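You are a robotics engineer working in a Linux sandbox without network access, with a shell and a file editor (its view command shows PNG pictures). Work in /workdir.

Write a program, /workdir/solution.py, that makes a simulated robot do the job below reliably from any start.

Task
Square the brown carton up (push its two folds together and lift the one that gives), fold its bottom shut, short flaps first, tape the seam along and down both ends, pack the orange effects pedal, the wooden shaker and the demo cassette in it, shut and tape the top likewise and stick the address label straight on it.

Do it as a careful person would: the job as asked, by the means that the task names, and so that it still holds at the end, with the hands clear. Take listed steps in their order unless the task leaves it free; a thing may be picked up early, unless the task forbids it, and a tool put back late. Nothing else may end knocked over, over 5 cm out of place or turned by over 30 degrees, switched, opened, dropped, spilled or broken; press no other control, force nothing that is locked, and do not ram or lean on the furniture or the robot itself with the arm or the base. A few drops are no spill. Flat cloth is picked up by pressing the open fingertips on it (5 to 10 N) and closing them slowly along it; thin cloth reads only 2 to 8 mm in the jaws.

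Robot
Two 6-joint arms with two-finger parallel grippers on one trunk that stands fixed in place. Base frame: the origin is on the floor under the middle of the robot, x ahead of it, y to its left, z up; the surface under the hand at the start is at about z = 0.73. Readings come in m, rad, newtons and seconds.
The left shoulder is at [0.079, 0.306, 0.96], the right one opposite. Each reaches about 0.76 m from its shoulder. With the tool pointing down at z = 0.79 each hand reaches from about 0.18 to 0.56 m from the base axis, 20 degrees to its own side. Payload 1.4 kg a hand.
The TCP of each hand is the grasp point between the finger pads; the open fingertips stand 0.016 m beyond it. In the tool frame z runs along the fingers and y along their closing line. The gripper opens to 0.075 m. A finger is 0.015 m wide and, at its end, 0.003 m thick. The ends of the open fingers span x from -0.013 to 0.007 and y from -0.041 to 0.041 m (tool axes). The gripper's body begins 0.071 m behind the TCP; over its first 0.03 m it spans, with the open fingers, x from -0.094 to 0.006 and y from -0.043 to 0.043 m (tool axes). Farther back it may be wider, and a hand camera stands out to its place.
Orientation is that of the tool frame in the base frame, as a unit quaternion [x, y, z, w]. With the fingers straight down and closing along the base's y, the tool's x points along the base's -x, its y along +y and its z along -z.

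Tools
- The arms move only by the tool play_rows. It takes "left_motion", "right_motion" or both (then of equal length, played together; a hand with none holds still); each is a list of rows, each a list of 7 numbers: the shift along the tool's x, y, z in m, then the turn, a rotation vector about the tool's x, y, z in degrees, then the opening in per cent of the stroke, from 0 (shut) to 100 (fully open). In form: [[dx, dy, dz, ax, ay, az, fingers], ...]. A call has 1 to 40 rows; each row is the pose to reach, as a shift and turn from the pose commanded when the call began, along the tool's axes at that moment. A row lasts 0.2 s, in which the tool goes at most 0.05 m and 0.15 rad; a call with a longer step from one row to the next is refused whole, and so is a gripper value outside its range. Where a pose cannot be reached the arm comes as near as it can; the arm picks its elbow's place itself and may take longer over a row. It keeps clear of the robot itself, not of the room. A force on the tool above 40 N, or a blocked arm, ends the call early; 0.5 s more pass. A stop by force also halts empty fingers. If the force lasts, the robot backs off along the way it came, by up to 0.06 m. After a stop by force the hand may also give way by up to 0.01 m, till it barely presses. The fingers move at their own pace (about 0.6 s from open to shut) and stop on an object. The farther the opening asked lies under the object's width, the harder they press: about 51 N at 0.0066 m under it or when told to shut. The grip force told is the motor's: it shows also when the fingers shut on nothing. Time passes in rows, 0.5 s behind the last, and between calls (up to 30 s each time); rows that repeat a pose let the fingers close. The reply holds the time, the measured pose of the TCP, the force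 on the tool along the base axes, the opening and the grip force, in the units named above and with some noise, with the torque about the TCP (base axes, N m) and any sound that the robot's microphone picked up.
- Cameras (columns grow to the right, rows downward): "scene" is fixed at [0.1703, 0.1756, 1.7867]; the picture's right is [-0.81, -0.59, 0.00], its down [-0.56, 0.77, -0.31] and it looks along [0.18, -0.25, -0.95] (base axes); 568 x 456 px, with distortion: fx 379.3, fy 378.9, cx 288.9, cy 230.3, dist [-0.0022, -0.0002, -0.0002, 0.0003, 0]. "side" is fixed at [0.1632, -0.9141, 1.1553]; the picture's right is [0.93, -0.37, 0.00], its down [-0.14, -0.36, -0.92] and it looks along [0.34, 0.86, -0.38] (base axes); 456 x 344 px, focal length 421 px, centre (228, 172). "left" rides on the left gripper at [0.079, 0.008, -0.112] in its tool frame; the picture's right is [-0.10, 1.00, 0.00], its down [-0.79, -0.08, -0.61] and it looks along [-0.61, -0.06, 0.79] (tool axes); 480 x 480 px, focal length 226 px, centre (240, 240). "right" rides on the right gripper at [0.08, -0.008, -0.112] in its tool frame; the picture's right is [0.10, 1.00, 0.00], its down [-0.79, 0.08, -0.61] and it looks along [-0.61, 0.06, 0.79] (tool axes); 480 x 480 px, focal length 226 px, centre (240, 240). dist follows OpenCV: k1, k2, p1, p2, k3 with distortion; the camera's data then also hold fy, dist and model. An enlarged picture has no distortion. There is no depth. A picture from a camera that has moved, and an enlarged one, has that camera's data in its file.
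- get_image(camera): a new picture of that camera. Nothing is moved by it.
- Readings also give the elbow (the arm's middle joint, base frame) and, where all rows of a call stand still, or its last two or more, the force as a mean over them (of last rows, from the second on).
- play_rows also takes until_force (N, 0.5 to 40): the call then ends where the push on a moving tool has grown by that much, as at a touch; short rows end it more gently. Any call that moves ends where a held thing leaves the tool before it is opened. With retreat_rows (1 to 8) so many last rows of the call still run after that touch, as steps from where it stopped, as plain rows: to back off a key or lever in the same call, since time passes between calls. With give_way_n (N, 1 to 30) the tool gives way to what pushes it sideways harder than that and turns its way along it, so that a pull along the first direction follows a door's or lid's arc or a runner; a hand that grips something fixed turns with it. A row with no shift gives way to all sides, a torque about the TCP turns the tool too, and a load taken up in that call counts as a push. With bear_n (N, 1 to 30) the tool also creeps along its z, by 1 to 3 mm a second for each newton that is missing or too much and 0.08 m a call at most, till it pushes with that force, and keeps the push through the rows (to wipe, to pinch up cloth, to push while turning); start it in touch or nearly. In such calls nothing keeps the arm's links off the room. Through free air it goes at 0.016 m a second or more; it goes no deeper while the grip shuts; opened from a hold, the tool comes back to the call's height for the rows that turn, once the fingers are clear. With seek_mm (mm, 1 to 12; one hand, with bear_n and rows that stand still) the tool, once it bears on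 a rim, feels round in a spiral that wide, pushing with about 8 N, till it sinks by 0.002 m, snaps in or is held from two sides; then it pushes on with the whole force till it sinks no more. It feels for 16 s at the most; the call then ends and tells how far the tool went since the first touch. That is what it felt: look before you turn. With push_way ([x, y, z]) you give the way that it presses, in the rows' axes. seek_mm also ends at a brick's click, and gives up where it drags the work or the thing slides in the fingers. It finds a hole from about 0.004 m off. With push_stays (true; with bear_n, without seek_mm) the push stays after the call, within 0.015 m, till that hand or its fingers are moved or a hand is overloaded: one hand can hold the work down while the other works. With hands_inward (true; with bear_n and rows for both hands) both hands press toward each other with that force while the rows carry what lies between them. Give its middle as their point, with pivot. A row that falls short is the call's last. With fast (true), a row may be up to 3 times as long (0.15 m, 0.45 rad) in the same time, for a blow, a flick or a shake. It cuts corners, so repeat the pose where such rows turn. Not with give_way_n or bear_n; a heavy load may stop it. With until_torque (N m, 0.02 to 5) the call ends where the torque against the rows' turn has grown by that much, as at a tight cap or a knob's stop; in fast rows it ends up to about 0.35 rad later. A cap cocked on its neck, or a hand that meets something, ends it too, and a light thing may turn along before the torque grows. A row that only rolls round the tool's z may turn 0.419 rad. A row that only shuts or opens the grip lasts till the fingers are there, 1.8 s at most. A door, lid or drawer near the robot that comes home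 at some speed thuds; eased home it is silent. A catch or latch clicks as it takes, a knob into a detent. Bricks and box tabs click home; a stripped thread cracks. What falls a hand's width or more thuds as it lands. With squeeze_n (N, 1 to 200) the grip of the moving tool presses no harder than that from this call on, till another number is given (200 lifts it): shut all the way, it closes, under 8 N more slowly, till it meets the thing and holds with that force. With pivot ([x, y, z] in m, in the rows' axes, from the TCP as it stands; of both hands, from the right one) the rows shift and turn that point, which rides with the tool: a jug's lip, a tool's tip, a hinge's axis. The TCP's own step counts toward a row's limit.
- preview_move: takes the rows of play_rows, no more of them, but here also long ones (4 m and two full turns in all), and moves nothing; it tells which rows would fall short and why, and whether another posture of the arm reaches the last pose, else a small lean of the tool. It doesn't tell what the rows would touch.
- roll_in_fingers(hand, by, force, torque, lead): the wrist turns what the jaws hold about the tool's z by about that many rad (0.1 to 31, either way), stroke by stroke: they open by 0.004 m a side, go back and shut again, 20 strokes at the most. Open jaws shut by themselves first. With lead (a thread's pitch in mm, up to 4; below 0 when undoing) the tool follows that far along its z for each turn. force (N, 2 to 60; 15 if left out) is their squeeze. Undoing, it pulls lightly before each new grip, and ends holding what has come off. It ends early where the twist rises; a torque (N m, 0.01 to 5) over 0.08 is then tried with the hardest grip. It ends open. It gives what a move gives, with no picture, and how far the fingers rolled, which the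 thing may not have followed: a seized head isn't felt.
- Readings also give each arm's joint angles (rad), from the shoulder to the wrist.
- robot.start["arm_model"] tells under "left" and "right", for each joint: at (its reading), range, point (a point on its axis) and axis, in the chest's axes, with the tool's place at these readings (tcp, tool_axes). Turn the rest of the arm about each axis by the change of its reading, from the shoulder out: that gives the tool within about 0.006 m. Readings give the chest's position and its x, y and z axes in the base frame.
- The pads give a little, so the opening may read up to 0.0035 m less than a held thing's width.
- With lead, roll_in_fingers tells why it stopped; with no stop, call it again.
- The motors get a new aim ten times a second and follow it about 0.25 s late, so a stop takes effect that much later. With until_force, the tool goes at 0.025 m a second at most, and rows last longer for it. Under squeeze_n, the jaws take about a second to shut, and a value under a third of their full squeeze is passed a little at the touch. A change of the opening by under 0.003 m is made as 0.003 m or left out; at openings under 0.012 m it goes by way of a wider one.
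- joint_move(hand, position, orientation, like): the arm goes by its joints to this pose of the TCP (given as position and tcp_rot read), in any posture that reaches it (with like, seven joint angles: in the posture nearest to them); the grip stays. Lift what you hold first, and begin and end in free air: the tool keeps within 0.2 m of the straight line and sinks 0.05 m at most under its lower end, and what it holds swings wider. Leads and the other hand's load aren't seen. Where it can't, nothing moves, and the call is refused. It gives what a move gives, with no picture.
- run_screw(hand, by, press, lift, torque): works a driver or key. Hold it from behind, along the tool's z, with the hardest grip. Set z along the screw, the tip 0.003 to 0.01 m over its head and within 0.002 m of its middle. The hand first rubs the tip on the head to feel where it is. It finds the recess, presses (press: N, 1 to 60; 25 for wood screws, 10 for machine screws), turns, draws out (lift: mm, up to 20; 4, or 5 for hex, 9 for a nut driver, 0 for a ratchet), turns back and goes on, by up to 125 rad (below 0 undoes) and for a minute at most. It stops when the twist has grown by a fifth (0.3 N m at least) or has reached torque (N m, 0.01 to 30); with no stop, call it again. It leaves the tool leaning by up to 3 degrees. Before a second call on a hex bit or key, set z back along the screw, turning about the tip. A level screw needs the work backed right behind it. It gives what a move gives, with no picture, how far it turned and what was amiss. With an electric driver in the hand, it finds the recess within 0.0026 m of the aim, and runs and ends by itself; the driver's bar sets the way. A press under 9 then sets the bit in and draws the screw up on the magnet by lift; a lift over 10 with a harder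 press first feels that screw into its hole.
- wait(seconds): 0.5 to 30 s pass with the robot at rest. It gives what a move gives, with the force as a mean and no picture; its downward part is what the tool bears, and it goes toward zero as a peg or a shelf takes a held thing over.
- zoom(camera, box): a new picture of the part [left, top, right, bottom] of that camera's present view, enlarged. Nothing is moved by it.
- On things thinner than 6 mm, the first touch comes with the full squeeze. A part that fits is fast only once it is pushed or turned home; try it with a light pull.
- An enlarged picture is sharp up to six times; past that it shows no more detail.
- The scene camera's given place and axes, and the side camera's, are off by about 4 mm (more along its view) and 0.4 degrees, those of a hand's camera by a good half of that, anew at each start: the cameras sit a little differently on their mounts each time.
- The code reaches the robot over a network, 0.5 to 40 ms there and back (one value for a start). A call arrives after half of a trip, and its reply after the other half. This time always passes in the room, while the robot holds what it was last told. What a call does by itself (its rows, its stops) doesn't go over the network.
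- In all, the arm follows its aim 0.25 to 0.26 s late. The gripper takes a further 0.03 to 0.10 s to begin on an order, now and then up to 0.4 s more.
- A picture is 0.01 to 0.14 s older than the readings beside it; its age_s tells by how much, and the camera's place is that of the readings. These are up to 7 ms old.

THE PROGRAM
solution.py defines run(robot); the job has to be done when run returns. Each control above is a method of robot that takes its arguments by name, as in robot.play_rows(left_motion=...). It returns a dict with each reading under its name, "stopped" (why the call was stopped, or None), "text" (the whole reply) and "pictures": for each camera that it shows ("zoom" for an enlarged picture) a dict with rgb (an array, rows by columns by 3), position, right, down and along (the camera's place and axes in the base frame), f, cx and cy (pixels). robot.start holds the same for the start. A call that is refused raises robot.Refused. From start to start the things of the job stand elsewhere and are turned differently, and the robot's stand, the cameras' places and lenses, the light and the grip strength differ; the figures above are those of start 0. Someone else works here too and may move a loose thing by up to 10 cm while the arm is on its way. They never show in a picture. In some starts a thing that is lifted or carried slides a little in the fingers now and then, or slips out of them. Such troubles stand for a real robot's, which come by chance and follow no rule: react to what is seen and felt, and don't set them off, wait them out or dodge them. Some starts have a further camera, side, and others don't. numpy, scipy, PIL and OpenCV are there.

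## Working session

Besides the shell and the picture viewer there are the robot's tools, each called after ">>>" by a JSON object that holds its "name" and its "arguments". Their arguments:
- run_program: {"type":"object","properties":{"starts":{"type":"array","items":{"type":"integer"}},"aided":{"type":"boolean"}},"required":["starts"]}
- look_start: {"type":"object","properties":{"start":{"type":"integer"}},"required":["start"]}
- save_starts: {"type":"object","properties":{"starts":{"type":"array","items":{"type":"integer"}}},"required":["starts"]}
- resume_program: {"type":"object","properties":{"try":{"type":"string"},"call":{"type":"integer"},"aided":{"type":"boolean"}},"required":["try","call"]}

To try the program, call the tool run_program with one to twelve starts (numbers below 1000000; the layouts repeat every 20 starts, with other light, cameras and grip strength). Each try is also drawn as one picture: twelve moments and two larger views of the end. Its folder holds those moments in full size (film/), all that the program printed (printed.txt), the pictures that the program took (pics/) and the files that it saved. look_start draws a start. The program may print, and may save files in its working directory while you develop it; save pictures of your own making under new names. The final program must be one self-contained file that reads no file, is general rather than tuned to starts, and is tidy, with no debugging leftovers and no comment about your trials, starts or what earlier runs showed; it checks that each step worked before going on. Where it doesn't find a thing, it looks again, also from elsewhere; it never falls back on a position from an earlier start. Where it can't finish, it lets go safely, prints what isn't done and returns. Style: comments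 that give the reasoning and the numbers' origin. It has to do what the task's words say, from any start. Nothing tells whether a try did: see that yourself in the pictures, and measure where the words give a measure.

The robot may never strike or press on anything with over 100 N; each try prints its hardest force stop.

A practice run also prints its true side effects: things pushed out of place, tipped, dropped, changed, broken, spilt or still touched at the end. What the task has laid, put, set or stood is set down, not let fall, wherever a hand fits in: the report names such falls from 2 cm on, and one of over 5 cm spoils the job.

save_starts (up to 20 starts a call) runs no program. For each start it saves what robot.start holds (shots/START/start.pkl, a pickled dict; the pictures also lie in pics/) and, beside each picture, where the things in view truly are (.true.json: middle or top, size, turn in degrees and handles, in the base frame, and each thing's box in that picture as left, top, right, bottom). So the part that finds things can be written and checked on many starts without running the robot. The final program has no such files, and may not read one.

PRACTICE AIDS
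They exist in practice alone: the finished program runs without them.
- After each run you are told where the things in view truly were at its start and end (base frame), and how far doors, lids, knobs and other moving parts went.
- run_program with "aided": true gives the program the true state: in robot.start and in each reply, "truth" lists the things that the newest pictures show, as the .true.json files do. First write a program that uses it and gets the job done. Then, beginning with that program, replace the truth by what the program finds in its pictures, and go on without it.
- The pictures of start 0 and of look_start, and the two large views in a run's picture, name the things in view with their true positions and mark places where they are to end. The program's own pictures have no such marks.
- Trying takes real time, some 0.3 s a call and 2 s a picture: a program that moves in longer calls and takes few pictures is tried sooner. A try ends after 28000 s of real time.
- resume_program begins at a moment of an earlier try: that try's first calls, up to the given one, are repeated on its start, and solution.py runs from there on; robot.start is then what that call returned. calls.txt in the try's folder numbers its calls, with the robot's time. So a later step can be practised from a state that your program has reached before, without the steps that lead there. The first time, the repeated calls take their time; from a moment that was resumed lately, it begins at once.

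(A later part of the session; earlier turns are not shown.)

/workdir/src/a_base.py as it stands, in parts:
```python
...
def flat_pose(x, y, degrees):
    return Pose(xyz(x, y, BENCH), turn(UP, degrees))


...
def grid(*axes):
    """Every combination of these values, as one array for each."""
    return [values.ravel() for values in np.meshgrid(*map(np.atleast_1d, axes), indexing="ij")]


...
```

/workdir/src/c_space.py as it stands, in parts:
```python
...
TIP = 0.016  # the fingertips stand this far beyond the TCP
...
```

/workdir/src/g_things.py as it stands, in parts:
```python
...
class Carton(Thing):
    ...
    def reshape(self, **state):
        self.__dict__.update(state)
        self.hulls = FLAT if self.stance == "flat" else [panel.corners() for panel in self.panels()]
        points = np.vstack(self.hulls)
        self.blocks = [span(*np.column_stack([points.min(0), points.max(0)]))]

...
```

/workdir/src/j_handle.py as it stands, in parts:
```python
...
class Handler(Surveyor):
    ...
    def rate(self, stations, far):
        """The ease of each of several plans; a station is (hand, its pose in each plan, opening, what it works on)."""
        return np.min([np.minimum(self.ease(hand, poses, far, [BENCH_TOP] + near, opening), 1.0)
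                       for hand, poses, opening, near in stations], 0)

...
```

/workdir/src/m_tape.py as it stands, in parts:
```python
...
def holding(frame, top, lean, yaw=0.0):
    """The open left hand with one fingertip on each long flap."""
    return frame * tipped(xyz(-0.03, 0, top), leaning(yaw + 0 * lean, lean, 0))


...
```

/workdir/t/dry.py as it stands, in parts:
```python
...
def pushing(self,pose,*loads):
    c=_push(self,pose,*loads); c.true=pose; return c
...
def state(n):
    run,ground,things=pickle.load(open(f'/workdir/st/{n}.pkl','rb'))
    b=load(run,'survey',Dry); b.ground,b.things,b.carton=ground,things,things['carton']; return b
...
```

```bash
cd /workdir; awk '/MARK close1/{f=1} f' runs/100_start9/log.txt | cut -c1-220 | grep -v "^ *\(File\|\^\|~\)" | head -70; cat runs/100_start9/printed.txt | tail -5
```

```text
MARK close1 call 242 t=426 real 299 MB 202
arrange 0 0.5 1.2 [1.0, 1.0, 0.62, 0.5, 1.0, 1.0, 1.0]
shift tape gun right 3.97 [ 0.4253 -0.5696  9.2002] [ 0.42 -0.56 30.  ]
confirm tape gun 0.87 [ 5.7 -3.8  0.1]
[251 t=441] taken tape gun right 0.0218 [ 0.26 -0.   -0.97]
confirm tape gun 0.98 [ 1.9 -3.5  0.8]
[267 t=466] taken tape gun right 0.0218 [ 0.26  0.   -0.97]
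holder 0.74 [ 0.77 -0.   -0.64]
flaps hold it up 15.0 [90. 75. 49. 49.]
[275 t=489] peek held [-0.0302 -0.0005  0.1799] [-0.2 -0.6  8.1] th=90 bbf=90 fbf=90 lbf=94 rbf=90 [0.307, -0.291, 0.856] -67 90
[276 t=491] roll [-140.  -55.  -10.    0.    0.] [-141.    1.  -55.] [ 0. -0. -0.]
[277 t=494] roll [-118.  -62.  -10.    2.    0.] [-120.    1.  -60.] [ 3. -1.  2.]
[278 t=495] roll [-120.  -62.  -10.    6.    0.] [-73.  -7. -56.] [4. 0. 1.]
[279 t=498] roll [-120.    0.  -10.    6.    0.] [-61. -11.   9.] [1. 1. 1.]
[280 t=498] peek leg th=90 bbf=90 fbf=90 lbf=94 rbf=90 [0.27, -0.212, 0.856] -66 90
[281 t=500] roll [-120.    4.  -10.    0.    0.] [-121.    2.    5.] [1. 0. 0.]
[282 t=501] roll [-108.   24.  -10.    0.    0.] [-110.    2.   22.] [-0. -1.  1.]
[283 t=502] roll [-100.   18.  -10.    0.    0.] [-102.   -1.   19.] [0. 0. 0.]
[284 t=504] roll [-100.   12.  -10.    0.    7.] [-100.   -4.    8.] [ 1. -0.  6.]
[285 t=505] roll [-100.    8.   -8.    1.    7.] [-97.  -2.   8.] [1. 1. 7.]
[286 t=505] peek first end th=90 bbf=90 fbf=90 lbf=94 rbf=90 [0.27, -0.212, 0.856] -66 90
[290 t=520] roll [20.  8. 15.  1.  7.] [22.  3.  8.] [1. 0. 6.]
[291 t=524] roll [50.  8. 35.  1.  7.] [52.  2.  7.] [0. 0. 6.]
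[292 t=527] roll [70.  7. 55.  1.  7.] [69.  1.  5.] [ 1. -1.  7.]
[293 t=530] roll [85.  5. 78.  1.  7.] [83. -0.  4.] [ 1. -1.  7.]
[294 t=530] peek top th=90 bbf=90 fbf=90 lbf=94 rbf=90 [0.27, -0.212, 0.856] -66 90
anchor [0.14] [  0.075 -30.     65.    -30.   ]
[298 t=537] peek anchor [-0.0784  0.0417  0.1784] [ 0.7 -0.6 13.4] th=90 bbf=90 fbf=90 lbf=94 rbf=90 [0.27, -0.212, 0.856] -66 90
[299 t=538] roll [89.  4. 78.  1.  6.] [87. -0.  4.] [ 1. -0.  5.]
[300 t=539] roll [95.  4. 78.  1.  6.] [94.  1.  4.] [ 1. -1.  5.]
[301 t=540] roll [101.   4.  78.   1.   6.] [126.  12. -27.] [ 0. -1. -0.]
[302 t=542] roll [126. -17.  78.  -2.   0.] [114.  -4.  -9.] [ 2. -1.  1.]
[303 t=543]   !! ['right hand out of reach, approached as far as the arm can: row 4 (row 4: joint 5 at its end (1 is at the shoulder); short by 0.007 m and 0.035 rad)']
[303 t=543] roll [114. -17.  78.  -6.   1.] [ 91. -12.   4.] [-1.  0.  1.]
[304 t=545] roll [114. -43.  64.  -6.   1.] [ 66. -17.   6.] [-1. -1.  2.]
[305 t=546] roll [114. -70.  50.  -6.   1.] [ 26. -28.   6.] [-1.  0.  7.]
[306 t=546] peek second end [-0.0784  0.0414  0.1785] [ 0.8 -1.3 13.4] th=90 bbf=90 fbf=90 lbf=94 rbf=90 [0.269, -0.212, 0.856] -66 90
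[307 t=551] roll [26.  6. 42. -3.  0.] [-4. -7.  9.] [-0.  0.  0.]
[308 t=553] roll [26.  6. 33. -3.  0.] [-5. -3.  8.] [-0. -1.  1.]
[309 t=556] roll [61.  6. 45.  0.  0.] [61.  6.  8.] [0. 0. 1.]
[310 t=556] peek cut th=90 bbf=90 fbf=90 lbf=94 rbf=90 [0.269, -0.212, 0.856] -66 90
[320 t=579] track 0.99 [  0.341  -0.183 -66.216] 90 [90. 90. 90. 90.] | true th=90 rbf=90 [0.269, -0.212, 0.856] -66 90 err [ 1. -1.  1.] -0.2
tape [[8.5, 8.1, 8.5, 8.1, 8.2, 8.4, 8.5, 8.3, 8.0, 8.7, 8.5, 7.9, 8.0, 7.9, 8.0, 8.5, 8.1], [-1.7, -1.3, -1.5, -1.6, -1.6, -1.6, -1.2, -1.7, -1.5, -1.6, -1.6, -1.5, -1.6, -1.2, -1.5, -1.6, -1.4]]
tape [[-0.0, 0.0, -0.0], [0.1, 0.0, 0.0]]
resync right 0.029 0.04
tape [[0.0, 0.2, 1.2], [-0.1, -0.0, -0.3]]
arrange 0 -0.56 -2.23 [1.0, 1.0, 0.97, -0.56, 0.23, 1.0, 0.12]
TROUBLE Traceback (most recent call last):
    step()
    self.tape()
    self.arrange(stations, 0.0, swept)
    raise Cramped("there is no room for the hands")
a_base.Cramped: there is no room for the hands

[336 t=610] track 0.99 [  0.341  -0.183 -66.174] 89 [90. 90. 90. 90.] | true th=90 bbf=90 fbf=90 lbf=94 rbf=90 [0.269, -0.212, 0.856] -66 90 err [ 2. -1.  1.] -0.2
tape [[8.4, 8.5, 7.7, 8.2, 8.3, 8.1, 8.6, 7.9, 8.2, 8.0, 8.2, 8.3, 8.1, 8.3, 7.8, 8.3, 8.3], [-1.6, -1.4, -1.4, -1.7, -1.5, -1.4, -1.4, -1.6, -1.6, -1.4, -1.6, -1.5, -1.8, -1.5, -1.5, -1.5, -1.5]]
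tape [[0.0, 0.0, -0.0], [0.1, 0.0, 0.0]]
tape [[0.1, 0.1, 2.6], [-0.2, 0.0, -0.3]]
arrange 0 -0.55 -2.2 [1.0, 1.0, 0.97, -0.55, 0.24, 1.0, 0.13]
TROUBLE Traceback (most recent call last):
    step()
    self.tape()
    self.arrange(stations, 0.0, swept)
    raise Cramped("there is no room for the hands")
a_base.Cramped: there is no room for the hands

[352 t=642] track 0.99 [  0.341  -0.183 -66.149] 90 [90. 90. 90. 90.] | true th=90 bbf=90 fbf=90 lbf=94 rbf=90 [0.269, -0.212, 0.856] -66 90 err [ 2. -2.  0.] -0.1
tape [[8.2, 8.0, 7.9, 8.1, 8.4, 8.2, 8.2, 8.2, 7.9, 8.2, 8.0, 8.3, 8.1, 7.9, 7.6, 8.7, 8.7], [-1.4, -1.3, -1.5, -1.5, -1.5, -1.6, -1.4, -1.6, -1.4, -1.6, -1.6, -1.4, -1.7, -1.5, -1.4, -1.4, -1.6]]
tape [[-0.0, 0.0, 0.0], [0.1, 0.0, 0.1]]
tape [[0.2, -0.1, 1.9], [-0.1, -0.1, -0.7]]
```

```bash
cd /workdir; cat src/m_tape.py
```

```text
from l_fold import *

ROLLER, ROLLER_RADIUS = vec(0.1415, -0.05, 0.029), 0.012  # the roller's middle, in the gun's frame
END = LONG + CARD / 2 + ROLLER_RADIUS  # from the carton's middle to that of a roller on an end wall
LEG = 0.062  # how far down the ends the roller goes; the tape stops about 15 mm short of that
STICK = 6.0  # N on the roller: the tape sticks where it is rolled on with about 4, and the joints' friction takes up to 2
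ANCHOR = 13.0  # N on the carton's top keep it from sliding under that, at a friction of 0.3 both above and below
SIDE = {"left": -1, "right": 1}


def strip(top):
    """The roller's place along the seam and over the top, and the gun's pitch, at the turning points of a strip.

    The tape wraps the roller on one side only, so the gun has to pitch forward as it goes round the carton. On a high
    carton it pitches further, which keeps its handle under the left arm. At 39 degrees its blade meets the last wall.
    """
    return ((-END - 0.02, -0.055, -10), (-END, 0.012, -10), (0.04, 0.012, 25),
            (END, 0.012, np.interp(top, (0.105, 0.179), (62, 78))), (END, -LEG, 50), (END, -LEG, 33), (END + 0.03, -LEG, 45))


def gun_at(frame, top, along, up, pitch):
    """The gun's frame with its roller over the seam, which it follows from right to left."""
    return frame * Pose((-along, 0, top + up), aim(vec(0, -1, 0), vec(sin(pitch), 0, -cos(pitch)))) * Pose(-ROLLER)


def leaning(azimuth, lean, roll):
    """Tool axes that lean from straight down toward an azimuth; at roll 0 the camera is underneath."""
    return aim(heading(azimuth) * sin(lean)[..., None] - UP * cos(lean)[..., None], -UP) @ turn(UP, roll)


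def holding(frame, top, lean, yaw=0.0):
    """The open left hand with one fingertip on each long flap."""
    return frame * tipped(xyz(-0.03, 0, top), leaning(yaw + 0 * lean, lean, 0))


def least_gap(some, others):
    """The gap between two sets of balls, for each of a stack of them."""
    if len(some) > 40:
        return in_parts(least_gap, some, others, size=40)
    a, b = some[..., :3], others[..., :3]
    square = dot(a, a)[..., None] + dot(b, b)[..., None, :] - 2 * a @ b.swapaxes(-1, -2)
    return (np.sqrt(np.abs(square)) - some[..., 3, None] - others[..., None, :, 3]).min((-1, -2))


def tape_contrast(picture, middles, across):
    """How much redder and how much lighter a strip is at these points than beside it; 1 is the least that tape shows.

    Tape goes 0.7 of the step from card's colour to its roll's (0.2 in deep shade), or shines where it mirrors a lamp.
    Bare card differs by under 0.05 in both. Places that the robot hides are left out.
    """
    pixels = picture.view.pixel((middles[:, None] + np.outer((-0.012, 0.012, -0.042, 0.042), across)).reshape(-1, 3))
    tint, light = log_colour(picture.view.rgb)
    step = vec(*TINTS["tape"]) - TINTS["card"]
    images = (tint @ step / (step @ step) / 0.12, light / 0.12)
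    contrast = np.column_stack([sample(image, pixels).reshape(-1, 4) @ vec(1, 1, -1, -1) / 2 for image in images])
    log("tape", np.round(contrast.T, 1).tolist())  #D
    return contrast[sample(picture.hidden * 1.0, pixels).reshape(-1, 4).max(1) == 0]


class Taper(Folder):
    """Tapes the seam with the tape gun."""

    tape_look = None  # the contrast of the taped seam in the scene camera

    def strip_room(self, frames, top):
        """The right hand's stations for a strip, and the balls that the gun goes through."""
        guns = [gun_at(frames, top, *point) for point in strip(top)]
        balls = np.vstack([block.balls(0.025) for block in self.things["tape gun"].blocks])
        return ([("right", gun * gun_grasp(), 0.024, []) for gun in guns], np.concatenate([placed(balls, gun) for gun in guns], -2))

    def last_turn(self, frames, top):
        """The gun's frames on its way round the left end, and the right hand's commands for them."""
        guns = [gun_at(frames, top, *point) for point in strip(top)[3:6]]
        return guns, [self.arm["right"].pushing(gun * gun_grasp(), (GUN_WEIGHT * UP, gun(GUN_MIDDLE)), (force, gun(ROLLER)))
                      for gun, force in zip(guns, (-STICK * UP, STICK * frames.R[..., 0], STICK * frames.R[..., 0]))]

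    def anchors(self, frames, top, styles):
        """For each style and frame: the left hand pressing on the far flap, past the gun at the left end; and its ease."""
        left, (guns, commands) = self.arm["left"], self.last_turn(frames, top)
        balls = np.vstack([block.balls(0.02) for block in self.things["tape gun"].blocks])
        swept = np.concatenate([placed(balls, gun) for gun in guns], -2)
        passing = np.concatenate([self.guard("right", command) for command in commands], -2)
        lid = span((-LONG, LONG), (-SHORT, SHORT), (0, top))
        poses, eases = [], []
        for along, *angles in zip(*styles):
            tool = tipped(vec(-along, 0.04, top), leaning(*angles))
            pose = frames * tool
            room = np.minimum(least_gap(arm_balls(left, left.solve(pose)[0], hand_balls(0.0))[:, 16:], swept),
                              least_gap(self.guard("left", self.pressing("left", pose, -ANCHOR * UP)), passing) - 0.005)
            poses.append(pose)
            # Pressed down near its corner, the carton would swing round that.
            eases.append(np.minimum(self.ease("left", pose, self.fixed(), (), 0.0), room / 0.03) - 10 * max(along - 0.06, 0)
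                         - (clearance(placed(hand_balls(0.0)[8:], tool), [lid]) < 0.001))
        return Pose.stack(poses), np.array(eases)

    def anchor(self, top):
        """Pin the carton down with the left hand and pull against the roller's push, where the robot lets the gun go by."""
        frame = self.carton.frame
        styles = grid((0.03, 0.045, 0.06, 0.075, 0.09), np.arange(-60, -14, 15), (55, 65), np.arange(-90, 1, 30))
        poses, eases = self.anchors(Pose.stack([frame]), top, styles)
        for k in np.argsort(-eases[:, 0])[[0, 1, 2, 4, 7, 11, 16, 22]]:
            pose = poses[k, 0]
            command = self.pressing("left", pose, -ANCHOR * UP - 2.5 * frame.R[:, 0])
            log("anchor", np.round(eases[k], 2), np.array(styles)[:, k])  #D
            self.travel("left", pose.moved(0.025 * UP), self.obstacles())
            if self.allowed({"left": [command] * 4, "right": [self.cmd["right"]] + self.last_turn(frame, top)[1]}):
                return self.move({"left": [pose, command]}, speed=0.08, hold=1)
        self.park("left", self.obstacles())

    def seal(self):
        """Tape the seam, and once more if there are bare places."""
        strips = 0
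        while not (self.carton.flaps.min() == 90 and self.taped()):
            strips += 1
            if strips > 3:
                raise Failed("the tape does not cover the seam")
            try:
                self.tape()
            except Slipped:
                self.lift_off("left")
                self.lost("right")
            self.track()

    def seam_contrast(self):
        seam = self.carton.frame(xyz(np.linspace(-0.097, 0.097, 17), 0, self.carton.top()))
        across = self.carton.frame.R[:, 1]
        sides = np.vstack([seam + 0.045 * across, seam - 0.045 * across])
        self.clear_view(sides, self.obstacles())
        return tape_contrast(self.look("scene", sides), seam, across)

    def taped(self):
        """Whether there is tape on the whole seam, and 40 mm down both ends."""
        frame, seam = self.carton.frame, self.seam_contrast()
        self.tape_look, shown = np.median(seam, 0), list(seam)
        for hand, side in SIDE.items():
            leg = frame(xyz(side * (LONG + CARD / 2), 0, self.carton.top() - vec(0.034, 0.04, 0.046)))
            self.face(hand, leg.mean(0), side * frame.R[:, 0])
            # An end may lie in deep shade, where a third of the contrast has to do; the mean takes the grain out.
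            contrast = tape_contrast(self.look(hand), leg, frame.R[:, 1])
            shown += [3 * contrast.mean(0)] if len(contrast) else []
            self.park(hand, self.obstacles(), np.vstack(self.carton.shape()))
        return all(np.abs(contrast).max() > 1 for contrast in shown)

    def tape(self):
        carton = self.carton
        top = carton.top()
        stations, swept = self.strip_room(Pose.stack([carton.frame]), top)
        self.arrange(stations, 0.0, swept)
        self.park("left", self.obstacles())
        self.fetch(self.things["tape gun"], uses(self.things["tape gun"]))
        rest, tool = self.last_seen, self.held["right"][1]
        self.travel("right", self.bearing_load("right", gun_at(carton.frame, top, -END - 0.04, 0, -10) * tool), self.obstacles(), 0.15)
        self.check_hold("right")
        self.hold_shut(top)
        self.first_end(top)
        # The tape keeps the flaps shut from here on, and the roller's own pressure keeps the carton in its place.
        carton.reshape(flaps=np.full(4, 90.0), colours=("card", "tape"))
        self.lift_off("left", -0.5 * carton.frame.R[:, 0])
        self.move({"left": [0.0]})
        self.park("left", self.obstacles() + [Cloud("gun", swept[0])])
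        self.second_end(top)
        self.lift_off("left")
        self.park("left", self.obstacles(), np.vstack(carton.shape()))
        self.put("right", rest)

    def lift_off(self, hand, aside=0.0):
        now = self.pose(hand)
        self.move({hand: [now, now.moved(0.04 * (UP + aside))]}, speed=0.07)

    def hold_shut(self, top):
        """Press both long flaps down with the left hand, which also keeps the carton from sliding under the roller.

        Each flap takes 6.5 N near its edge. The less the hand leans, the harder it can press.
        """
        carton = self.carton
        lean, yaw = grid(np.arange(20, 66, 5), np.arange(-30, 31, 10))
        poses = holding(carton.frame, top, lean, yaw)
        ease = self.rate([("left", poses.moved(rise * UP), 0.06, [carton.body()]) for rise in (0, 0.08)], self.obstacles(carton)[1:])
        pose = poses[int((np.minimum(3 * ease, 1) - np.abs(yaw) / 100 - lean / 50).argmax())]
        log("holder", round(ease.max(), 2), np.round(pose.R[:, 2] @ carton.frame.R, 2))  #D
        push = 0.2 * carton.frame.R[:, 0] - UP
        self.reach("left", pose.moved(0.08 * UP), 0.06)
        self.move({"left": [pose.moved(0.045 * UP), self.pressing("left", pose.moved(0.02 * UP), 8 * push), 0.04]}, speed=0.06, hold=2)
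        log("flaps hold it up", np.round(1000 * (self.tip("left")[2] - BENCH - top)), np.round(carton.flaps))  #D
        lag = LAG
        for _ in range(5):
            # A hand that the flaps still hold up lags by that much more; one that is taken for blocked stops pressing.
            high = max(self.tip("left")[2] - BENCH - top, 0)
            if self.move({"left": self.pressing("left", pose.moved(high * UP), 16 * push, lag)}, speed=0.04, hold=2):
                lag -= 0.008
            elif high < 0.005:
                break
        if not -0.015 < self.tip("left")[2] - BENCH - top < 0.012:
            self.lift_off("left")
            raise Failed("the flaps can't be held shut")
        peek(self, f"held {carton.frame.inv()(self.tip('left'))} {self.force('left')}")  #D

    def roller(self, top):
        """Where the roller is: along the seam, and over the top."""
        x, _, z = self.carton.frame.inv()((self.pose("right") * self.held["right"][1].inv())(ROLLER))
        return -x, z - top

    def roll(self, top, along, up, pitch, forward=0.0, down=0.0, hold=1):
        """Bring the roller to a place and have it push there with these forces; returns where it has got to."""
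        frame, tool = self.carton.frame, self.held["right"][1]
        gun = gun_at(frame, top, along, up, pitch)
        command = self.bearing_load("right", gun * tool, (-forward * frame.R[:, 0] - down * UP, gun(ROLLER)))
        self.move({"right": command}, speed=0.04, spin=15, hold=hold)
        self.check_hold("right")
        log(now(self), "roll", np.round([along * 1000, up * 1000, pitch, forward, down]), np.round(1000 * frame.inv()((self.pose("right") * tool.inv())(ROLLER)) * (-1, 1, 1) - (0, 0, 1000 * top)), np.round((self.force("right") + 4.3 * UP) @ frame.R))  #D
        return self.roller(top)

    def first_end(self, top):
        """Roll the tape up the right end and onto the top."""
        self.roll(top, *strip(top)[0])
        # Where the roller meets the wall tells where the carton is, as the gun lies in the hand.
        wall = -END
        self.carton.frame *= Pose((wall - self.roll(top, wall + 0.002, -LEG, -10, 2.5, hold=2)[0], 0, 0))
        slid = 0.0
        for up in (-LEG, 0):
            # The wall and the arm give 3 mm; more than that is the carton sliding on.
            more = max(self.roll(top, wall, up, -10, STICK)[0] - wall - 0.006, 0)
            self.carton.frame, slid = self.carton.frame * Pose((-more, 0, 0)), slid + more
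        peek(self, "leg", self.carton.frame(LONG, 0, top - 0.03), 0.09)  #D
        # Under pressure the roller would snap over the edge and run on loose, so it is set down anew just behind it.
        self.roll(top, wall, 0.004, -10, 0, hold=0)
        for along in wall + vec(0.02, 0.025, 0.03):
            self.roll(top, along - 0.008, 0.024, -10, hold=0)
            self.roll(top, along, 0.018, -10, hold=0)
            level = self.roll(top, along, ROLLER_RADIUS, -10, 0.1, STICK + 1)[1]
            if level > 0.003:
                break
        else:
            level = ROLLER_RADIUS  # with the tape stuck on, the only way out is to go on and cut it
        self.roll(top, max(-0.04 - slid, along), level, -8, 0.6, STICK + 1, hold=2)
        peek(self, "first end", self.carton.frame(LONG, 0, top - 0.03), 0.09)  #D

    def second_end(self, top):
        """Roll on along the seam and down the left end, and cut the tape."""
        level, steep, u = self.roller(top)[1], strip(top)[3][2], self.carton.frame.R[:, 0]
        for along, pitch in ((0.02, 15), (0.05, 35), (0.07, 55), (0.085, steep)):
            along, level = self.roll(top, along, level, pitch, 0.6, STICK + 1, hold=2)
        peek(self, "top")  #D
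        self.anchor(top)
        peek(self, f"anchor {self.carton.frame.inv()(self.tip('left'))} {self.force('left')}")  #D
        for along in np.arange(along + 0.006, END + 0.015, 0.006):
            wall, up = self.roll(top, along, level, steep, 0.6, STICK if along < LONG else 4)
            if up < level - 0.008:
                break
        wall = max(wall, END - 0.006)
        level -= ROLLER_RADIUS
        wall = self.roll(top, wall, level - 0.009, steep, -1.5)[0]
        for down, pitch in ((0.009, steep), (0.035, (steep + 50) / 2), (LEG, 50)):
            self.roll(top, wall, level - down, pitch, -STICK, 0.6)
        peek(self, f"second end {self.carton.frame.inv()(self.tip('left'))} {self.force('left')}")  #D
        wall, up = self.roller(top)
        for pitch in (42, 33):
            self.roll(top, wall, up, pitch, -3, hold=2)
        self.roll(top, wall + 0.035, up, 45)
        peek(self, "cut")  #D
```

```bash
cd /workdir; cat src/l_fold.py; grep -n "places\|drag\|stand \[" runs/100_start9/log.txt | head -20
```

```text
from k_open import *

# How far each flap is folded. A short one that springs back to under 82 degrees wedges the long ones, so the left one is
# tucked right in. The things in the carton leave the right one no room for that: it is held down instead.
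FOLDS = (165, 133, 91, 91)
# The stages of a fold: the flap's angle, the tool's lean, how far from the hinge the fingertip is, and the push in N.
# The creases give at 0.27 and 0.39 N m, as measured with the arm; the pushes are a little above what that takes.
SHORT_FOLD = ((0, 55, 0.051, 5), (12, 55, 0.051, 10), (25, 55, 0.051, 9.5), (40, 55, 0.051, 7), (55, 55, 0.051, 5.5),
              (72, 42, 0.048, 5.5), (87, 22, 0.048, 5.5), (100, 3, 0.048, 5.5))
LONG_FOLD = ((0, 55, 0.053, 7), (12, 55, 0.053, 13.5), (25, 55, 0.053, 11.5), (40, 52, 0.055, 8), (55, 45, 0.057, 7),
             (68, 28, 0.06, 8), (80, 12, 0.06, 7), (91, 0, 0.06, 9))


def sprung(angle):
    """Where a flap springs back to from this angle, as measured on pictures."""
    return np.clip(0.59 * (angle - 8), 0, 90)


def stretch(camera, forward):
    """A finger is a wedge of 42 degrees. Leaning along a flap's edge, it is crossed by that so many times farther back."""
    return np.maximum(cos(42) / cos(np.minimum(42 + camera * forward, 85)), 1 / cos(forward))


def ploughing(flap, side, camera, forward, along):
    """The stages (angle, tool, opening, downward push, where that acts) of folding a flap with one hand.

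    A sideways push would slide the light carton away. So the hand comes from over the carton, and the slope of a finger
    ploughs the flap's edge inward with a force that points mostly down; later the fingertip presses on its face.
    A short flap has to go far past the level: there the other finger backs the wall, and the jaws squeeze the two.
    """
    upright = turn(flap.out, forward) @ aim(-UP, np.multiply.outer(camera, flap.along))
    shift, wide, stages = np.multiply.outer(along, flap.along), 0.07 * (side < 2), []

    def add(angle, tip, lean, opening, push, at):
        tool = tipped(tip + shift + flap.normal(lean) * opening / 2, turn(flap.along, -lean) @ upright)
        stages.append((angle, tool, opening, push, at + shift))

    for angle, lean, radius, push in SHORT_FOLD if wide else LONG_FOLD:
        if angle < 60:
            # Farther back the finger thickens fast, which adds to its slope.
            back = np.minimum((FLAP - radius) * stretch(camera, forward), 0.035)
            thick, overlap = np.interp(back, (0.012, 0.024, 0.052), (0.005, 0.007, 0.02)), back / stretch(camera, forward)
            at, lean = flap.point(angle, FLAP, CARD / 2), lean - np.interp(thick, (0.007, 0.012), (0, 8))
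            tip = at - overlap[..., None] * flap.direction(lean) + thick[..., None] * flap.normal(lean)
        else:
            tip = at = flap.point(angle, radius, 0.003)
        add(angle, tip, lean, wide, push, at)
    for angle in np.arange(117, FOLDS[side] + 1, 16):
        at = flap.point(angle, np.interp(angle, (100, 165), (0.048, 0.038)), CARD / 2)
        opening = (flap.hinge - at) @ flap.out + np.interp(angle, (100, 135), (0.022, 0.002))
        add(angle, at, 0, opening, 1 + 6.3 * sin(angle), at)
    return stages


class Folder(Opener):
    """Folds the flaps of the standing carton."""

    def close(self):
        """Fold the four flaps in, the short ones first."""
        for side in (1, 0, 2, 3)[self.carton.folded:]:
            tried = []
            for _ in range(4):
                if side == 1 and self.carton.shear < 84.5 and not self.carton.sealed:
                    self.true_up()
                done = self.fold(side, tried)
                self.track()
                if done and self.carton.flaps[side] > sprung(FOLDS[side]) - 9:
                    self.carton.folded += 1
                    break
            else:
                raise Failed("a flap does not fold")

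    def plan_fold(self, side, tried):
        """The hand that has the more room to fold a flap, its stages, and the room that these take.

        A style (camera's side, lean along the flap, place on it) that is like one of those `tried` is avoided.
        """
        carton = self.carton
        if side < 2:
            styles = grid((-1, 1), np.arange(-30, 31, 10), (-0.04, -0.025, -0.01, 0.01, 0.025, 0.04))
            others = carton.parts([k for k in range(4, 8) if k != 4 + side])
        else:
            styles = grid((-1, 1), np.arange(-60, 61, 10), np.arange(-0.08, 0.081 if side == 3 else -0.03, 0.02))
            others = carton.parts([9 - side]) + [carton.body()]
        styles = np.array(styles)[:, stretch(*styles[:2]) < 2.1]
        stages, plans = ploughing(carton.flap(side), side, *styles), []
        # The leaning finger crosses the flap's edge up to 22 mm above its tip, which must not be too near the corner.
        crossing = np.abs(styles[2] - 0.022 * np.tan(styles[1] * DEG))
        fancy = -3 * np.abs(styles[2]) - 0.5 * stretch(*styles[:2]) - 40 * np.maximum(crossing - 0.09, 0)
        fancy -= 0.4 * sum((np.abs(styles.T - style) < (1, 15, 0.01)).all(1) for style in tried)
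        for h in HANDS[:1] if side == 2 else HANDS:
            stations = [(h, stages[i][1], stages[i][2], others) for i in (0, 3, 4, 5, 7, -1)]
            liking = fancy + 0.25 * np.minimum(self.arm[h].strength(stages[1][1]) - stages[1][3] - 0.5, 0)
            plans.append(((self.judge(stations)[0] + liking).max(), h, stations, liking))
        _, hand, stations, liking = max(plans)
        k = self.arrange(stations, liking)
        log("fold", side, hand, styles[:, k])  #D
        tried.append(styles[:, k])
        return hand, ploughing(carton.flap(side), side, *styles[:, k]), self.room_for(stations, k)

    def fold(self, side, tried):
        """Fold one flap in, from wherever it stands. False if it doesn't come along."""
        carton, flap = self.carton, self.carton.flap(side)
        hand, stages, room = self.plan_fold(side, tried)
        if side == 2:
            self.hold_short(Cloud("left arm", np.vstack([self.guard(hand, self.pressing(hand, tool, -push * UP))
                                                         for _, tool, _, push, _ in stages])), *room)
        else:
            self.make_way(hand, Pose.stack([stage[1] for stage in stages]))
        rest = carton.flaps[side]
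        first = max(k for k, stage in enumerate(stages) if stage[0] <= rest)
        # A flap that has been bent before is springy up to where it was, and takes the full push only from there on.
        stages = [(angle, tool, opening, push * (np.clip((angle - rest) / (8 + 0.69 * rest), 0.25, 1) if rest else 1), at)
                  for angle, tool, opening, push, at in stages]
        self.reach(hand, stages[first][1].moved(0.04 * UP + 0.01 * flap.out), stages[0][2])
        self.move({hand: stages[first][1]}, speed=0.08)
        reached = first
        while reached < len(stages) and self.plough(hand, flap, *stages[reached]):
            reached += 1
        done = reached == len(stages) and (side > 1 or self.tuck(hand, flap, FOLDS[side]))
        if done:
            for _, tool, self.grip[hand], _, _ in stages[-2:6:-1] if side < 2 else stages[6:4:-1]:
                self.move({hand: tool}, speed=0.06)
        rise = 0.1 * UP if side < 2 or not done else flap.point(45, 0.055, 0.03) - flap.point(68, 0.06)
        self.move({hand: [self.pose(hand), self.pose(hand).moved(rise)]}, speed=0.08)
        if side == 2:
            self.move({"right": self.cmd["right"].moved(0.09 * UP)}, speed=0.1)
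        carton.flaps[side] = max(carton.flaps[side], sprung(stages[reached - (1 if done else 2)][0]) * (reached > 1))
        carton.reshape()
        return done

    def plough(self, hand, flap, angle, tool, opening, push, at):
        """One stage of a fold. False if the flap doesn't come along, or the finger has slipped off it.

        The carton slides under a sideways push of 0.3 of its load. A hand that lags adds to that push, so it is
        made to catch up by a greater load.
        """
        self.grip[hand], slant = opening, np.interp(angle, (0, 12, 25, 55, 68, 90), (0.05, 0.19, 0.14, 0.11, 0.18, 0))
        for push in np.minimum(push + vec(0, 2, 4), self.arm[hand].strength(tool)):
            stopped = self.move({hand: self.arm[hand].pushing(tool, (-push * (UP + slant * flap.out), at))},
                                speed=0.08, spin=25, hold=1)
            behind, high = (self.pose(hand).p - tool.p) @ np.column_stack([flap.out, UP])
            log(now(self), f" push {angle} {push:.0f} {1000 * behind:.0f} {1000 * high:.0f} w {1000 * self.width(hand):.0f}/{1000 * opening:.0f}", np.round(self.force(hand) @ self.carton.frame.R), carton_truth(self))  #D
            if stopped and "blocked" in stopped:
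                return False
            if not 0 < angle < 95 or high + min(behind, 0.01) < 0.005:
                break
        return -0.03 < high < (0.011 if angle < 100 else 0.025)

    def tuck(self, hand, flap, angle):
        """Squeeze a short flap on to this angle. The pad's friction on the wall keeps the hand higher than was asked."""
        depth = (flap.hinge - self.tip(hand))[2]
        opening = depth * np.tan((180 - angle) * DEG) + 0.001
        for _ in range(2):
            self.move({hand: [opening]}, hold=2)
        log(now(self), f" tuck {depth:.4f} w {1000 * self.width(hand):.1f}/{1000 * opening:.1f}", np.round(self.force(hand) @ self.carton.frame.R), np.round(1000 * (flap.hinge - self.tip(hand))[2]), carton_truth(self))  #D
        return depth > 0.012 and self.width(hand) < opening + 0.003

    def hold_short(self, *keep_off):
        """Hold the right short flap down with the right hand, near the far wall, where the near flap doesn't come."""
        carton, flap = self.carton, self.carton.flap(1)
        flaps = [panel for angle in (0, 30, 60, 90) for panel in carton.parts([6], flaps=np.full(4, angle))] + carton.parts([7])
        poses = tipped(flap.point(93, 0.042, CARD / 2) + 0.038 * flap.along, orientations(40))
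        k = self.arrange([("right", pose, 0.0, flaps + [carton.body()]) for pose in (poses, poses.moved(0.09 * UP))],
                         np.minimum(clearance(self.guard("right", poses), keep_off) / 0.01, 2) - poses.R[:, 2, 2])
        self.make_way("right", poses[k])
        self.reach("right", poses[k].moved(0.09 * UP), 0.0)
        self.settle("right", poses[k].moved(0.025 * UP))
        self.move({"right": self.pressing("right", poses[k], -2 * UP)}, speed=0.05, hold=1)
        peek(self, f"short held {np.round(1000 * (self.pose('right').p - poses[k].p) @ carton.frame.R)} {poses[k].R[:, 2] @ carton.frame.R}")  #D

    def flap_grasps(self, side, along=0.0):
        """The tool, in the carton's frame, pinching a flap's edge in several ways; and the liking for each."""
        flap, angle = self.carton.flap(side, Pose()), self.carton.flaps[side]
        camera, forward = grid((-1, 1), np.arange(-60, 61, 15))
        axes = turn(flap.along, -angle) @ turn(flap.out, forward) @ aim(-UP, np.outer(camera, flap.along))
        return tipped(flap.point(angle, FLAP - 0.02) + along * flap.along, axes), -np.abs(forward) / 200

    def pinch(self, hand, pose):
        self.reach(hand, pose * Pose(-0.05 * UP), 0.024)
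        self.settle(hand, pose)
        self.move({hand: [0.0]}, hold=3, squeeze_n=200)

    def unpinch(self, hand):
        self.move({hand: [0.024] * 3 + [self.cmd[hand] * Pose(-0.05 * UP)]}, speed=0.08)

    def true_up(self):
        """Square the standing tube: moving it may have skewed it, and then the short flaps would catch on the long ones.

        The left hand holds the near wall by its flap, and the right one pushes the far wall along. From anywhere past
        the square the corners spring back to about 87 degrees.
        """
        carton = self.carton
        frame, u = carton.frame, carton.frame.R[:, 0]
        tools, liking = self.flap_grasps(2, -0.06)
        grasp, axes = frame * tools, frame.R @ orientations(60)
        corner = vec(LONG + CARD / 2, 0, carton.depth() + 0.02) - SHORT * heading(carton.shear)

        def pusher(style, angle, gap=0.0):
            return tipped(frame(corner + 0.125 * heading(angle)) + gap * u, axes[style])

        def stations(style):
            right_wall = carton.parts([1, 5])
            return [("right", pusher(style, carton.shear, gap), 0.0, right_wall) for gap in (0.03, 0)] + [("right", pusher(style, 105), 0.0, [])]

        style = self.styles_for(lambda _, i: stations(i), 1, -0.8 * axes[..., 2] @ u)
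        k = self.arrange([("left", pose, 0.024, []) for pose in (grasp * Pose(-0.05 * UP), grasp)] + stations(style.repeat(len(liking))), liking)
        self.reach("right", pusher(style[0], carton.shear, 0.03), 0.0)
        self.pinch("left", grasp[k])
        self.move({"right": [pusher(style[0], carton.shear), self.pressing("right", pusher(style[0], 105), -3 * u)],
                   "left": [grasp[k], self.pressing("left", grasp[k], 3 * u)]}, speed=0.05, hold=2)
        peek(self, f"trued {np.round(axes[style[0]][:, 2] @ frame.R, 2)} {np.round(self.force('left') @ frame.R, 1)} {np.round(self.force('right') @ frame.R, 1)}")  #D
        self.move({"right": [pusher(style[0], 85), pusher(style[0], carton.shear, 0.03)], "left": grasp[k]}, speed=0.05)
        self.unpinch("left")
        carton.frame = frame.moved(SHORT * (cos(87) - cos(carton.shear)) * u)
        carton.reshape(shear=87.0)
        self.track()

    def drag(self, goals, liking):
        """Pinch a long flap and slide the standing carton to one of these frames."""
        carton = self.carton
        (near, fancy), (far, _) = self.flap_grasps(2), self.flap_grasps(3)
        goal, style = grid(np.arange(len(goals.p)), np.arange(2 * len(fancy)))
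        tools = Pose.stack([*near, *far])[style]
        start, end, back = carton.frame * tools, goals[goal] * tools, Pose(-0.05 * UP)
        ways = [Pose.stack([carton.frame.toward(frame, share) for frame in goals]) for share in (0.25, 0.5, 0.75, 1)]
        swept = np.concatenate([placed(carton.blocks[0].balls(0.02), way) for way in ways[1::2]], 1)
        k = self.arrange([("right", pose, 0.024, []) for pose in (start * back, start, end, end * back)],
                         liking[goal] + np.tile(fancy, 2)[style], swept, goal)
        log("drag", place_of(carton.frame), place_of(goals[goal[k]]), style[k])  #D
        self.make_way("right", Pose.stack([start[k], end[k]]))
        self.pinch("right", start[k])
        self.move({"right": [way[goal[k]] * tools[k] for way in ways]}, speed=0.06, spin=20, hold=2)
        self.unpinch("right")
        carton.frame = goals[goal[k]]
        self.track()
3:places [  0.38  -0.24 -66.  ] [ 0.77 -0.17]
35:places [  0.38  -0.24 -66.  ] [ 0.77 -0.17]
37:stand [  0.38  -0.24 -66.  ] [ 1.    0.   -0.03] 7
106:places [  0.347  -0.228 -72.194] [-0.19 -0.19]
107:places [  0.38  -0.26 -66.  ] [ 0.8  -0.16]
109:drag [  0.3469  -0.2277 -72.1935] [  0.38  -0.26 -66.  ] 32
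111:places [  0.375  -0.264 -69.603] [0.27 0.27]
112:places [  0.38  -0.26 -66.  ] [ 0.8  -0.16]
114:drag [  0.3747  -0.2645 -69.603 ] [  0.38  -0.26 -66.  ] 31
116:places [  0.379  -0.262 -66.728] [0.84 0.84]
117:places [  0.38  -0.26 -66.  ] [ 0.8  -0.16]
```

```bash
cd /workdir/t; cat > p18.py <<'E'
from dry import *
b=state(9)
xs=np.arange(0.38,0.53,0.02); ys=np.arange(-0.32,-0.07,0.02)
for ang in (-66,-54):
  for lean in (45,40):
    fr=flat_pose(*grid(xs,ys,[ang]))
    e=b.rate([("left", holding(fr, FIRST_TOP + r, lean), 0.06, []) for r in (0,0.06)],[])
    p=holding(fr,FIRST_TOP,lean); push=0.2*fr.R[...,0]-UP
    lag=np.linalg.norm(b.arm['left'].pushing(p,(16*push,p(0,0,TIP))).p-p.p,axis=-1)
    print(ang,lean); print(np.round(ys,2))
    for i,x in enumerate(xs): print(round(x,2),' '.join(f'{v:5.2f}/{16*min(1,LAG/l):2.0f}' for v,l in zip(e.reshape(len(xs),-1)[i],lag.reshape(len(xs),-1)[i])))
E
python3 p18.py; grep -n "LAG" ../src/*.py | head -3; grep -n "def ease" -A22 ../src/c_space.py
```

```text
-66 45
[-0.32 -0.3  -0.28 -0.26 -0.24 -0.22 -0.2  -0.18 -0.16 -0.14 -0.12 -0.1  -0.08]
0.38 -1.24/10 -1.01/11 -0.08/11  0.75/11  1.00/12  1.00/12  1.00/13  1.00/13  1.00/13  1.00/14  1.00/14  1.00/15  1.00/15
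0.4 -1.37/10 -1.14/11 -0.92/11  0.30/11  0.94/12  1.00/12  1.00/12  1.00/13  1.00/13  1.00/14  1.00/14  1.00/14  1.00/15
0.42 -1.50/ 9 -1.28/10 -1.06/11 -0.64/11  0.52/11  1.00/12  1.00/12  1.00/13  1.00/13  1.00/13  1.00/14  1.00/14  1.00/15
0.44 -1.64/ 9 -1.43/10 -1.21/11 -1.00/11 -0.15/11  0.65/12  1.00/12  1.00/12  1.00/13  1.00/13  1.00/13  1.00/14  1.00/14
0.46 -1.79/ 8 -1.58/ 9 -1.37/10 -1.16/11 -0.96/11  0.02/11  0.71/12  1.00/12  1.00/12  1.00/13  1.00/13  1.00/14  1.00/14
0.48 -1.95/ 8 -1.74/ 9 -1.53/ 9 -1.33/10 -1.14/11 -0.95/11  0.07/12  0.71/12  1.00/12  1.00/13  1.00/13  1.00/13  1.00/14
0.5 -2.11/ 7 -1.90/ 8 -1.70/ 9 -1.50/10 -1.31/10 -1.13/11 -0.95/11  0.01/12  0.64/12  1.00/12  1.00/13  1.00/13  1.00/13
0.52 -2.28/ 7 -2.07/ 8 -1.88/ 8 -1.68/ 9 -1.50/10 -1.31/11 -1.14/11 -0.97/11 -0.18/12  0.50/12  0.92/12  1.00/13  1.00/13
-66 40
[-0.32 -0.3  -0.28 -0.26 -0.24 -0.22 -0.2  -0.18 -0.16 -0.14 -0.12 -0.1  -0.08]
0.38 -1.56/10 -1.33/11 -1.11/12 -0.89/13  0.42/13  1.00/13  1.00/14  1.00/14  1.00/15  1.00/15  1.00/16  1.00/16  1.00/16
0.4 -1.69/10 -1.46/11 -1.24/12 -1.03/12 -0.24/13  0.63/13  1.00/14  1.00/14  1.00/14  1.00/15  1.00/15  1.00/16  1.00/16
0.42 -1.82/ 9 -1.60/10 -1.38/11 -1.17/12 -0.96/13  0.08/13  0.77/13  1.00/14  1.00/14  1.00/15  1.00/15  1.00/16  1.00/16
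0.44 -1.96/ 9 -1.74/10 -1.53/11 -1.32/12 -1.12/12 -0.92/13  0.23/13  0.83/13  1.00/14  1.00/14  1.00/15  1.00/15  1.00/16
0.46 -2.11/ 8 -1.89/ 9 -1.68/10 -1.48/11 -1.28/12 -1.08/12 -0.89/13  0.28/13  0.84/14  1.00/14  1.00/14  1.00/15  1.00/15
0.48 -2.26/ 8 -2.05/ 9 -1.85/ 9 -1.64/10 -1.45/11 -1.26/12 -1.07/13 -0.89/13  0.25/13  0.79/14  1.00/14  1.00/15  1.00/15
0.5 -2.42/ 7 -2.22/ 8 -2.01/ 9 -1.82/10 -1.62/10 -1.44/11 -1.25/12 -1.08/13 -0.91/13  0.12/13  0.67/14  1.00/14  1.00/15
0.52 -2.59/ 7 -2.38/ 8 -2.19/ 8 -1.99/ 9 -1.80/10 -1.62/10 -1.44/11 -1.27/12 -1.11/13 -0.95/13 -0.14/14  0.47/14  0.87/14
-54 45
[-0.32 -0.3  -0.28 -0.26 -0.24 -0.22 -0.2  -0.18 -0.16 -0.14 -0.12 -0.1  -0.08]
0.38 -1.27/10 -1.04/11 -0.16/11  0.73/11  1.00/12  1.00/12  1.00/12  1.00/13  1.00/13  1.00/14  1.00/14  1.00/14  1.00/15
0.4 -1.38/10 -1.15/11 -0.92/11  0.34/11  0.99/12  1.00/12  1.00/12  1.00/13  1.00/13  1.00/13  1.00/14  1.00/14  1.00/14
0.42 -1.50/ 9 -1.27/10 -1.05/11 -0.33/11  0.63/11  1.00/12  1.00/12  1.00/12  1.00/13  1.00/13  1.00/13  1.00/14  1.00/14
0.44 -1.63/ 9 -1.40/10 -1.18/11 -0.96/11  0.12/11  0.82/11  1.00/12  1.00/12  1.00/12  1.00/13  1.00/13  1.00/13  1.00/14
0.46 -1.77/ 8 -1.54/ 9 -1.32/10 -1.11/11 -0.90/11  0.34/11  0.94/12  1.00/12  1.00/12  1.00/12  1.00/13  1.00/13  1.00/14
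0.48 -1.91/ 8 -1.69/ 9 -1.47/ 9 -1.26/10 -1.06/11 -0.75/11  0.47/11  1.00/12  1.00/12  1.00/12  1.00/13  1.00/13  1.00/13
0.5 -2.06/ 8 -1.84/ 8 -1.63/ 9 -1.42/10 -1.22/11 -1.02/11 -0.39/11  0.51/11  1.00/12  1.00/12  1.00/12  1.00/13  1.00/13
0.52 -2.21/ 7 -2.00/ 8 -1.79/ 8 -1.59/ 9 -1.39/10 -1.20/11 -1.01/11 -0.36/11  0.49/11  0.96/12  1.00/12  1.00/12  1.00/13
-54 40
[-0.32 -0.3  -0.28 -0.26 -0.24 -0.22 -0.2  -0.18 -0.16 -0.14 -0.12 -0.1  -0.08]
0.38 -1.59/10 -1.35/11 -1.12/12 -0.89/13  0.43/13  1.00/13  1.00/14  1.00/14  1.00/15  1.00/15  1.00/15  1.00/16  1.00/16
0.4 -1.70/10 -1.47/11 -1.24/12 -1.02/12 -0.12/13  0.71/13  1.00/13  1.00/14  1.00/14  1.00/15  1.00/15  1.00/16  1.00/16
0.42 -1.82/ 9 -1.59/10 -1.37/11 -1.15/12 -0.93/12  0.26/13  0.90/13  1.00/14  1.00/14  1.00/14  1.00/15  1.00/15  1.00/16
0.44 -1.95/ 9 -1.72/10 -1.50/11 -1.29/12 -1.07/12 -0.86/13  0.47/13  1.00/13  1.00/14  1.00/14  1.00/14  1.00/15  1.00/15
0.46 -2.08/ 8 -1.86/ 9 -1.64/10 -1.43/11 -1.22/12 -1.02/12 -0.26/13  0.59/13  1.00/13  1.00/14  1.00/14  1.00/15  1.00/15
0.48 -2.23/ 8 -2.01/ 9 -1.79/ 9 -1.58/10 -1.38/11 -1.18/12 -0.98/12 -0.09/13  0.63/13  1.00/13  1.00/14  1.00/14  1.00/15
0.5 -2.38/ 7 -2.16/ 8 -1.95/ 9 -1.74/10 -1.54/10 -1.34/11 -1.15/12 -0.97/12 -0.07/13  0.62/13  1.00/13  1.00/14  1.00/14
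0.52 -2.53/ 7 -2.32/ 8 -2.11/ 8 -1.91/ 9 -1.71/10 -1.52/11 -1.33/12 -1.15/12 -0.97/13 -0.17/13  0.53/13  0.96/13  1.00/14
../src/a_base.py:15:LAG = 0.09  # how far a hand may lag its command: from 0.1 m on, the robot takes the arm for blocked
../src/a_base.py:220:        return 10 * LAG / np.linalg.norm(self.pushing(pose, (-10 * UP, pose.p)).p - pose.p, axis=-1)
../src/j_handle.py:104:    def pressing(self, hand, pose, force, most=LAG):
204:    def ease(self, hand, poses, far, near=(), opening=None):
205-        """How well poses suit the arm: 1 with 0.35 rad to every joint's stop and 3 cm of room, 0 at the limit.
206-
207-        What the fingers work on is `near`: to that, the gap need only grow with the distance from their tips.
208-        """
209-        if poses.p.size > 3 * 800:
210-            return in_parts(lambda k: self.ease(hand, poses[k], far, near, opening), np.arange(len(poses.p)), size=800)
211-        q, margin = self.arm[hand].solve(poses)
212-        balls = arm_balls(self.arm[hand], q, self.carried(hand, opening))
213-        room = np.minimum(clearance(balls, list(far) + self.trunk), self.body_gap(hand, q)) / 0.03
214-        back = np.linalg.norm(balls[..., 8:, :3] - poses(0, 0, TIP)[..., None, :], axis=-1)
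215-        close = (gaps(balls[..., 8:, :], near) / np.minimum(0.3 * back, 0.025)).min(-1)
216-        return np.minimum(np.minimum(room, close), margin / 0.35)
217-
218-    def travel(self, hand, goal, obstacles, speed=0.24):
219-        """Take a hand to a pose through free air, 3 cm clear of everything where its ends allow that."""
220-        arm, carried = self.arm[hand], self.carried(hand, max(self.width(hand), self.grip[hand]))
221-        obstacles = list(obstacles) + self.trunk + [self.other(hand)]
222-        (start, _), (end, margin) = arm.solve(self.cmd[hand]), arm.solve(goal)
223-        if margin < -0.02:
224-            raise Failed(f"the {hand} arm does not reach its goal")
225-
226-        def room(q):
```

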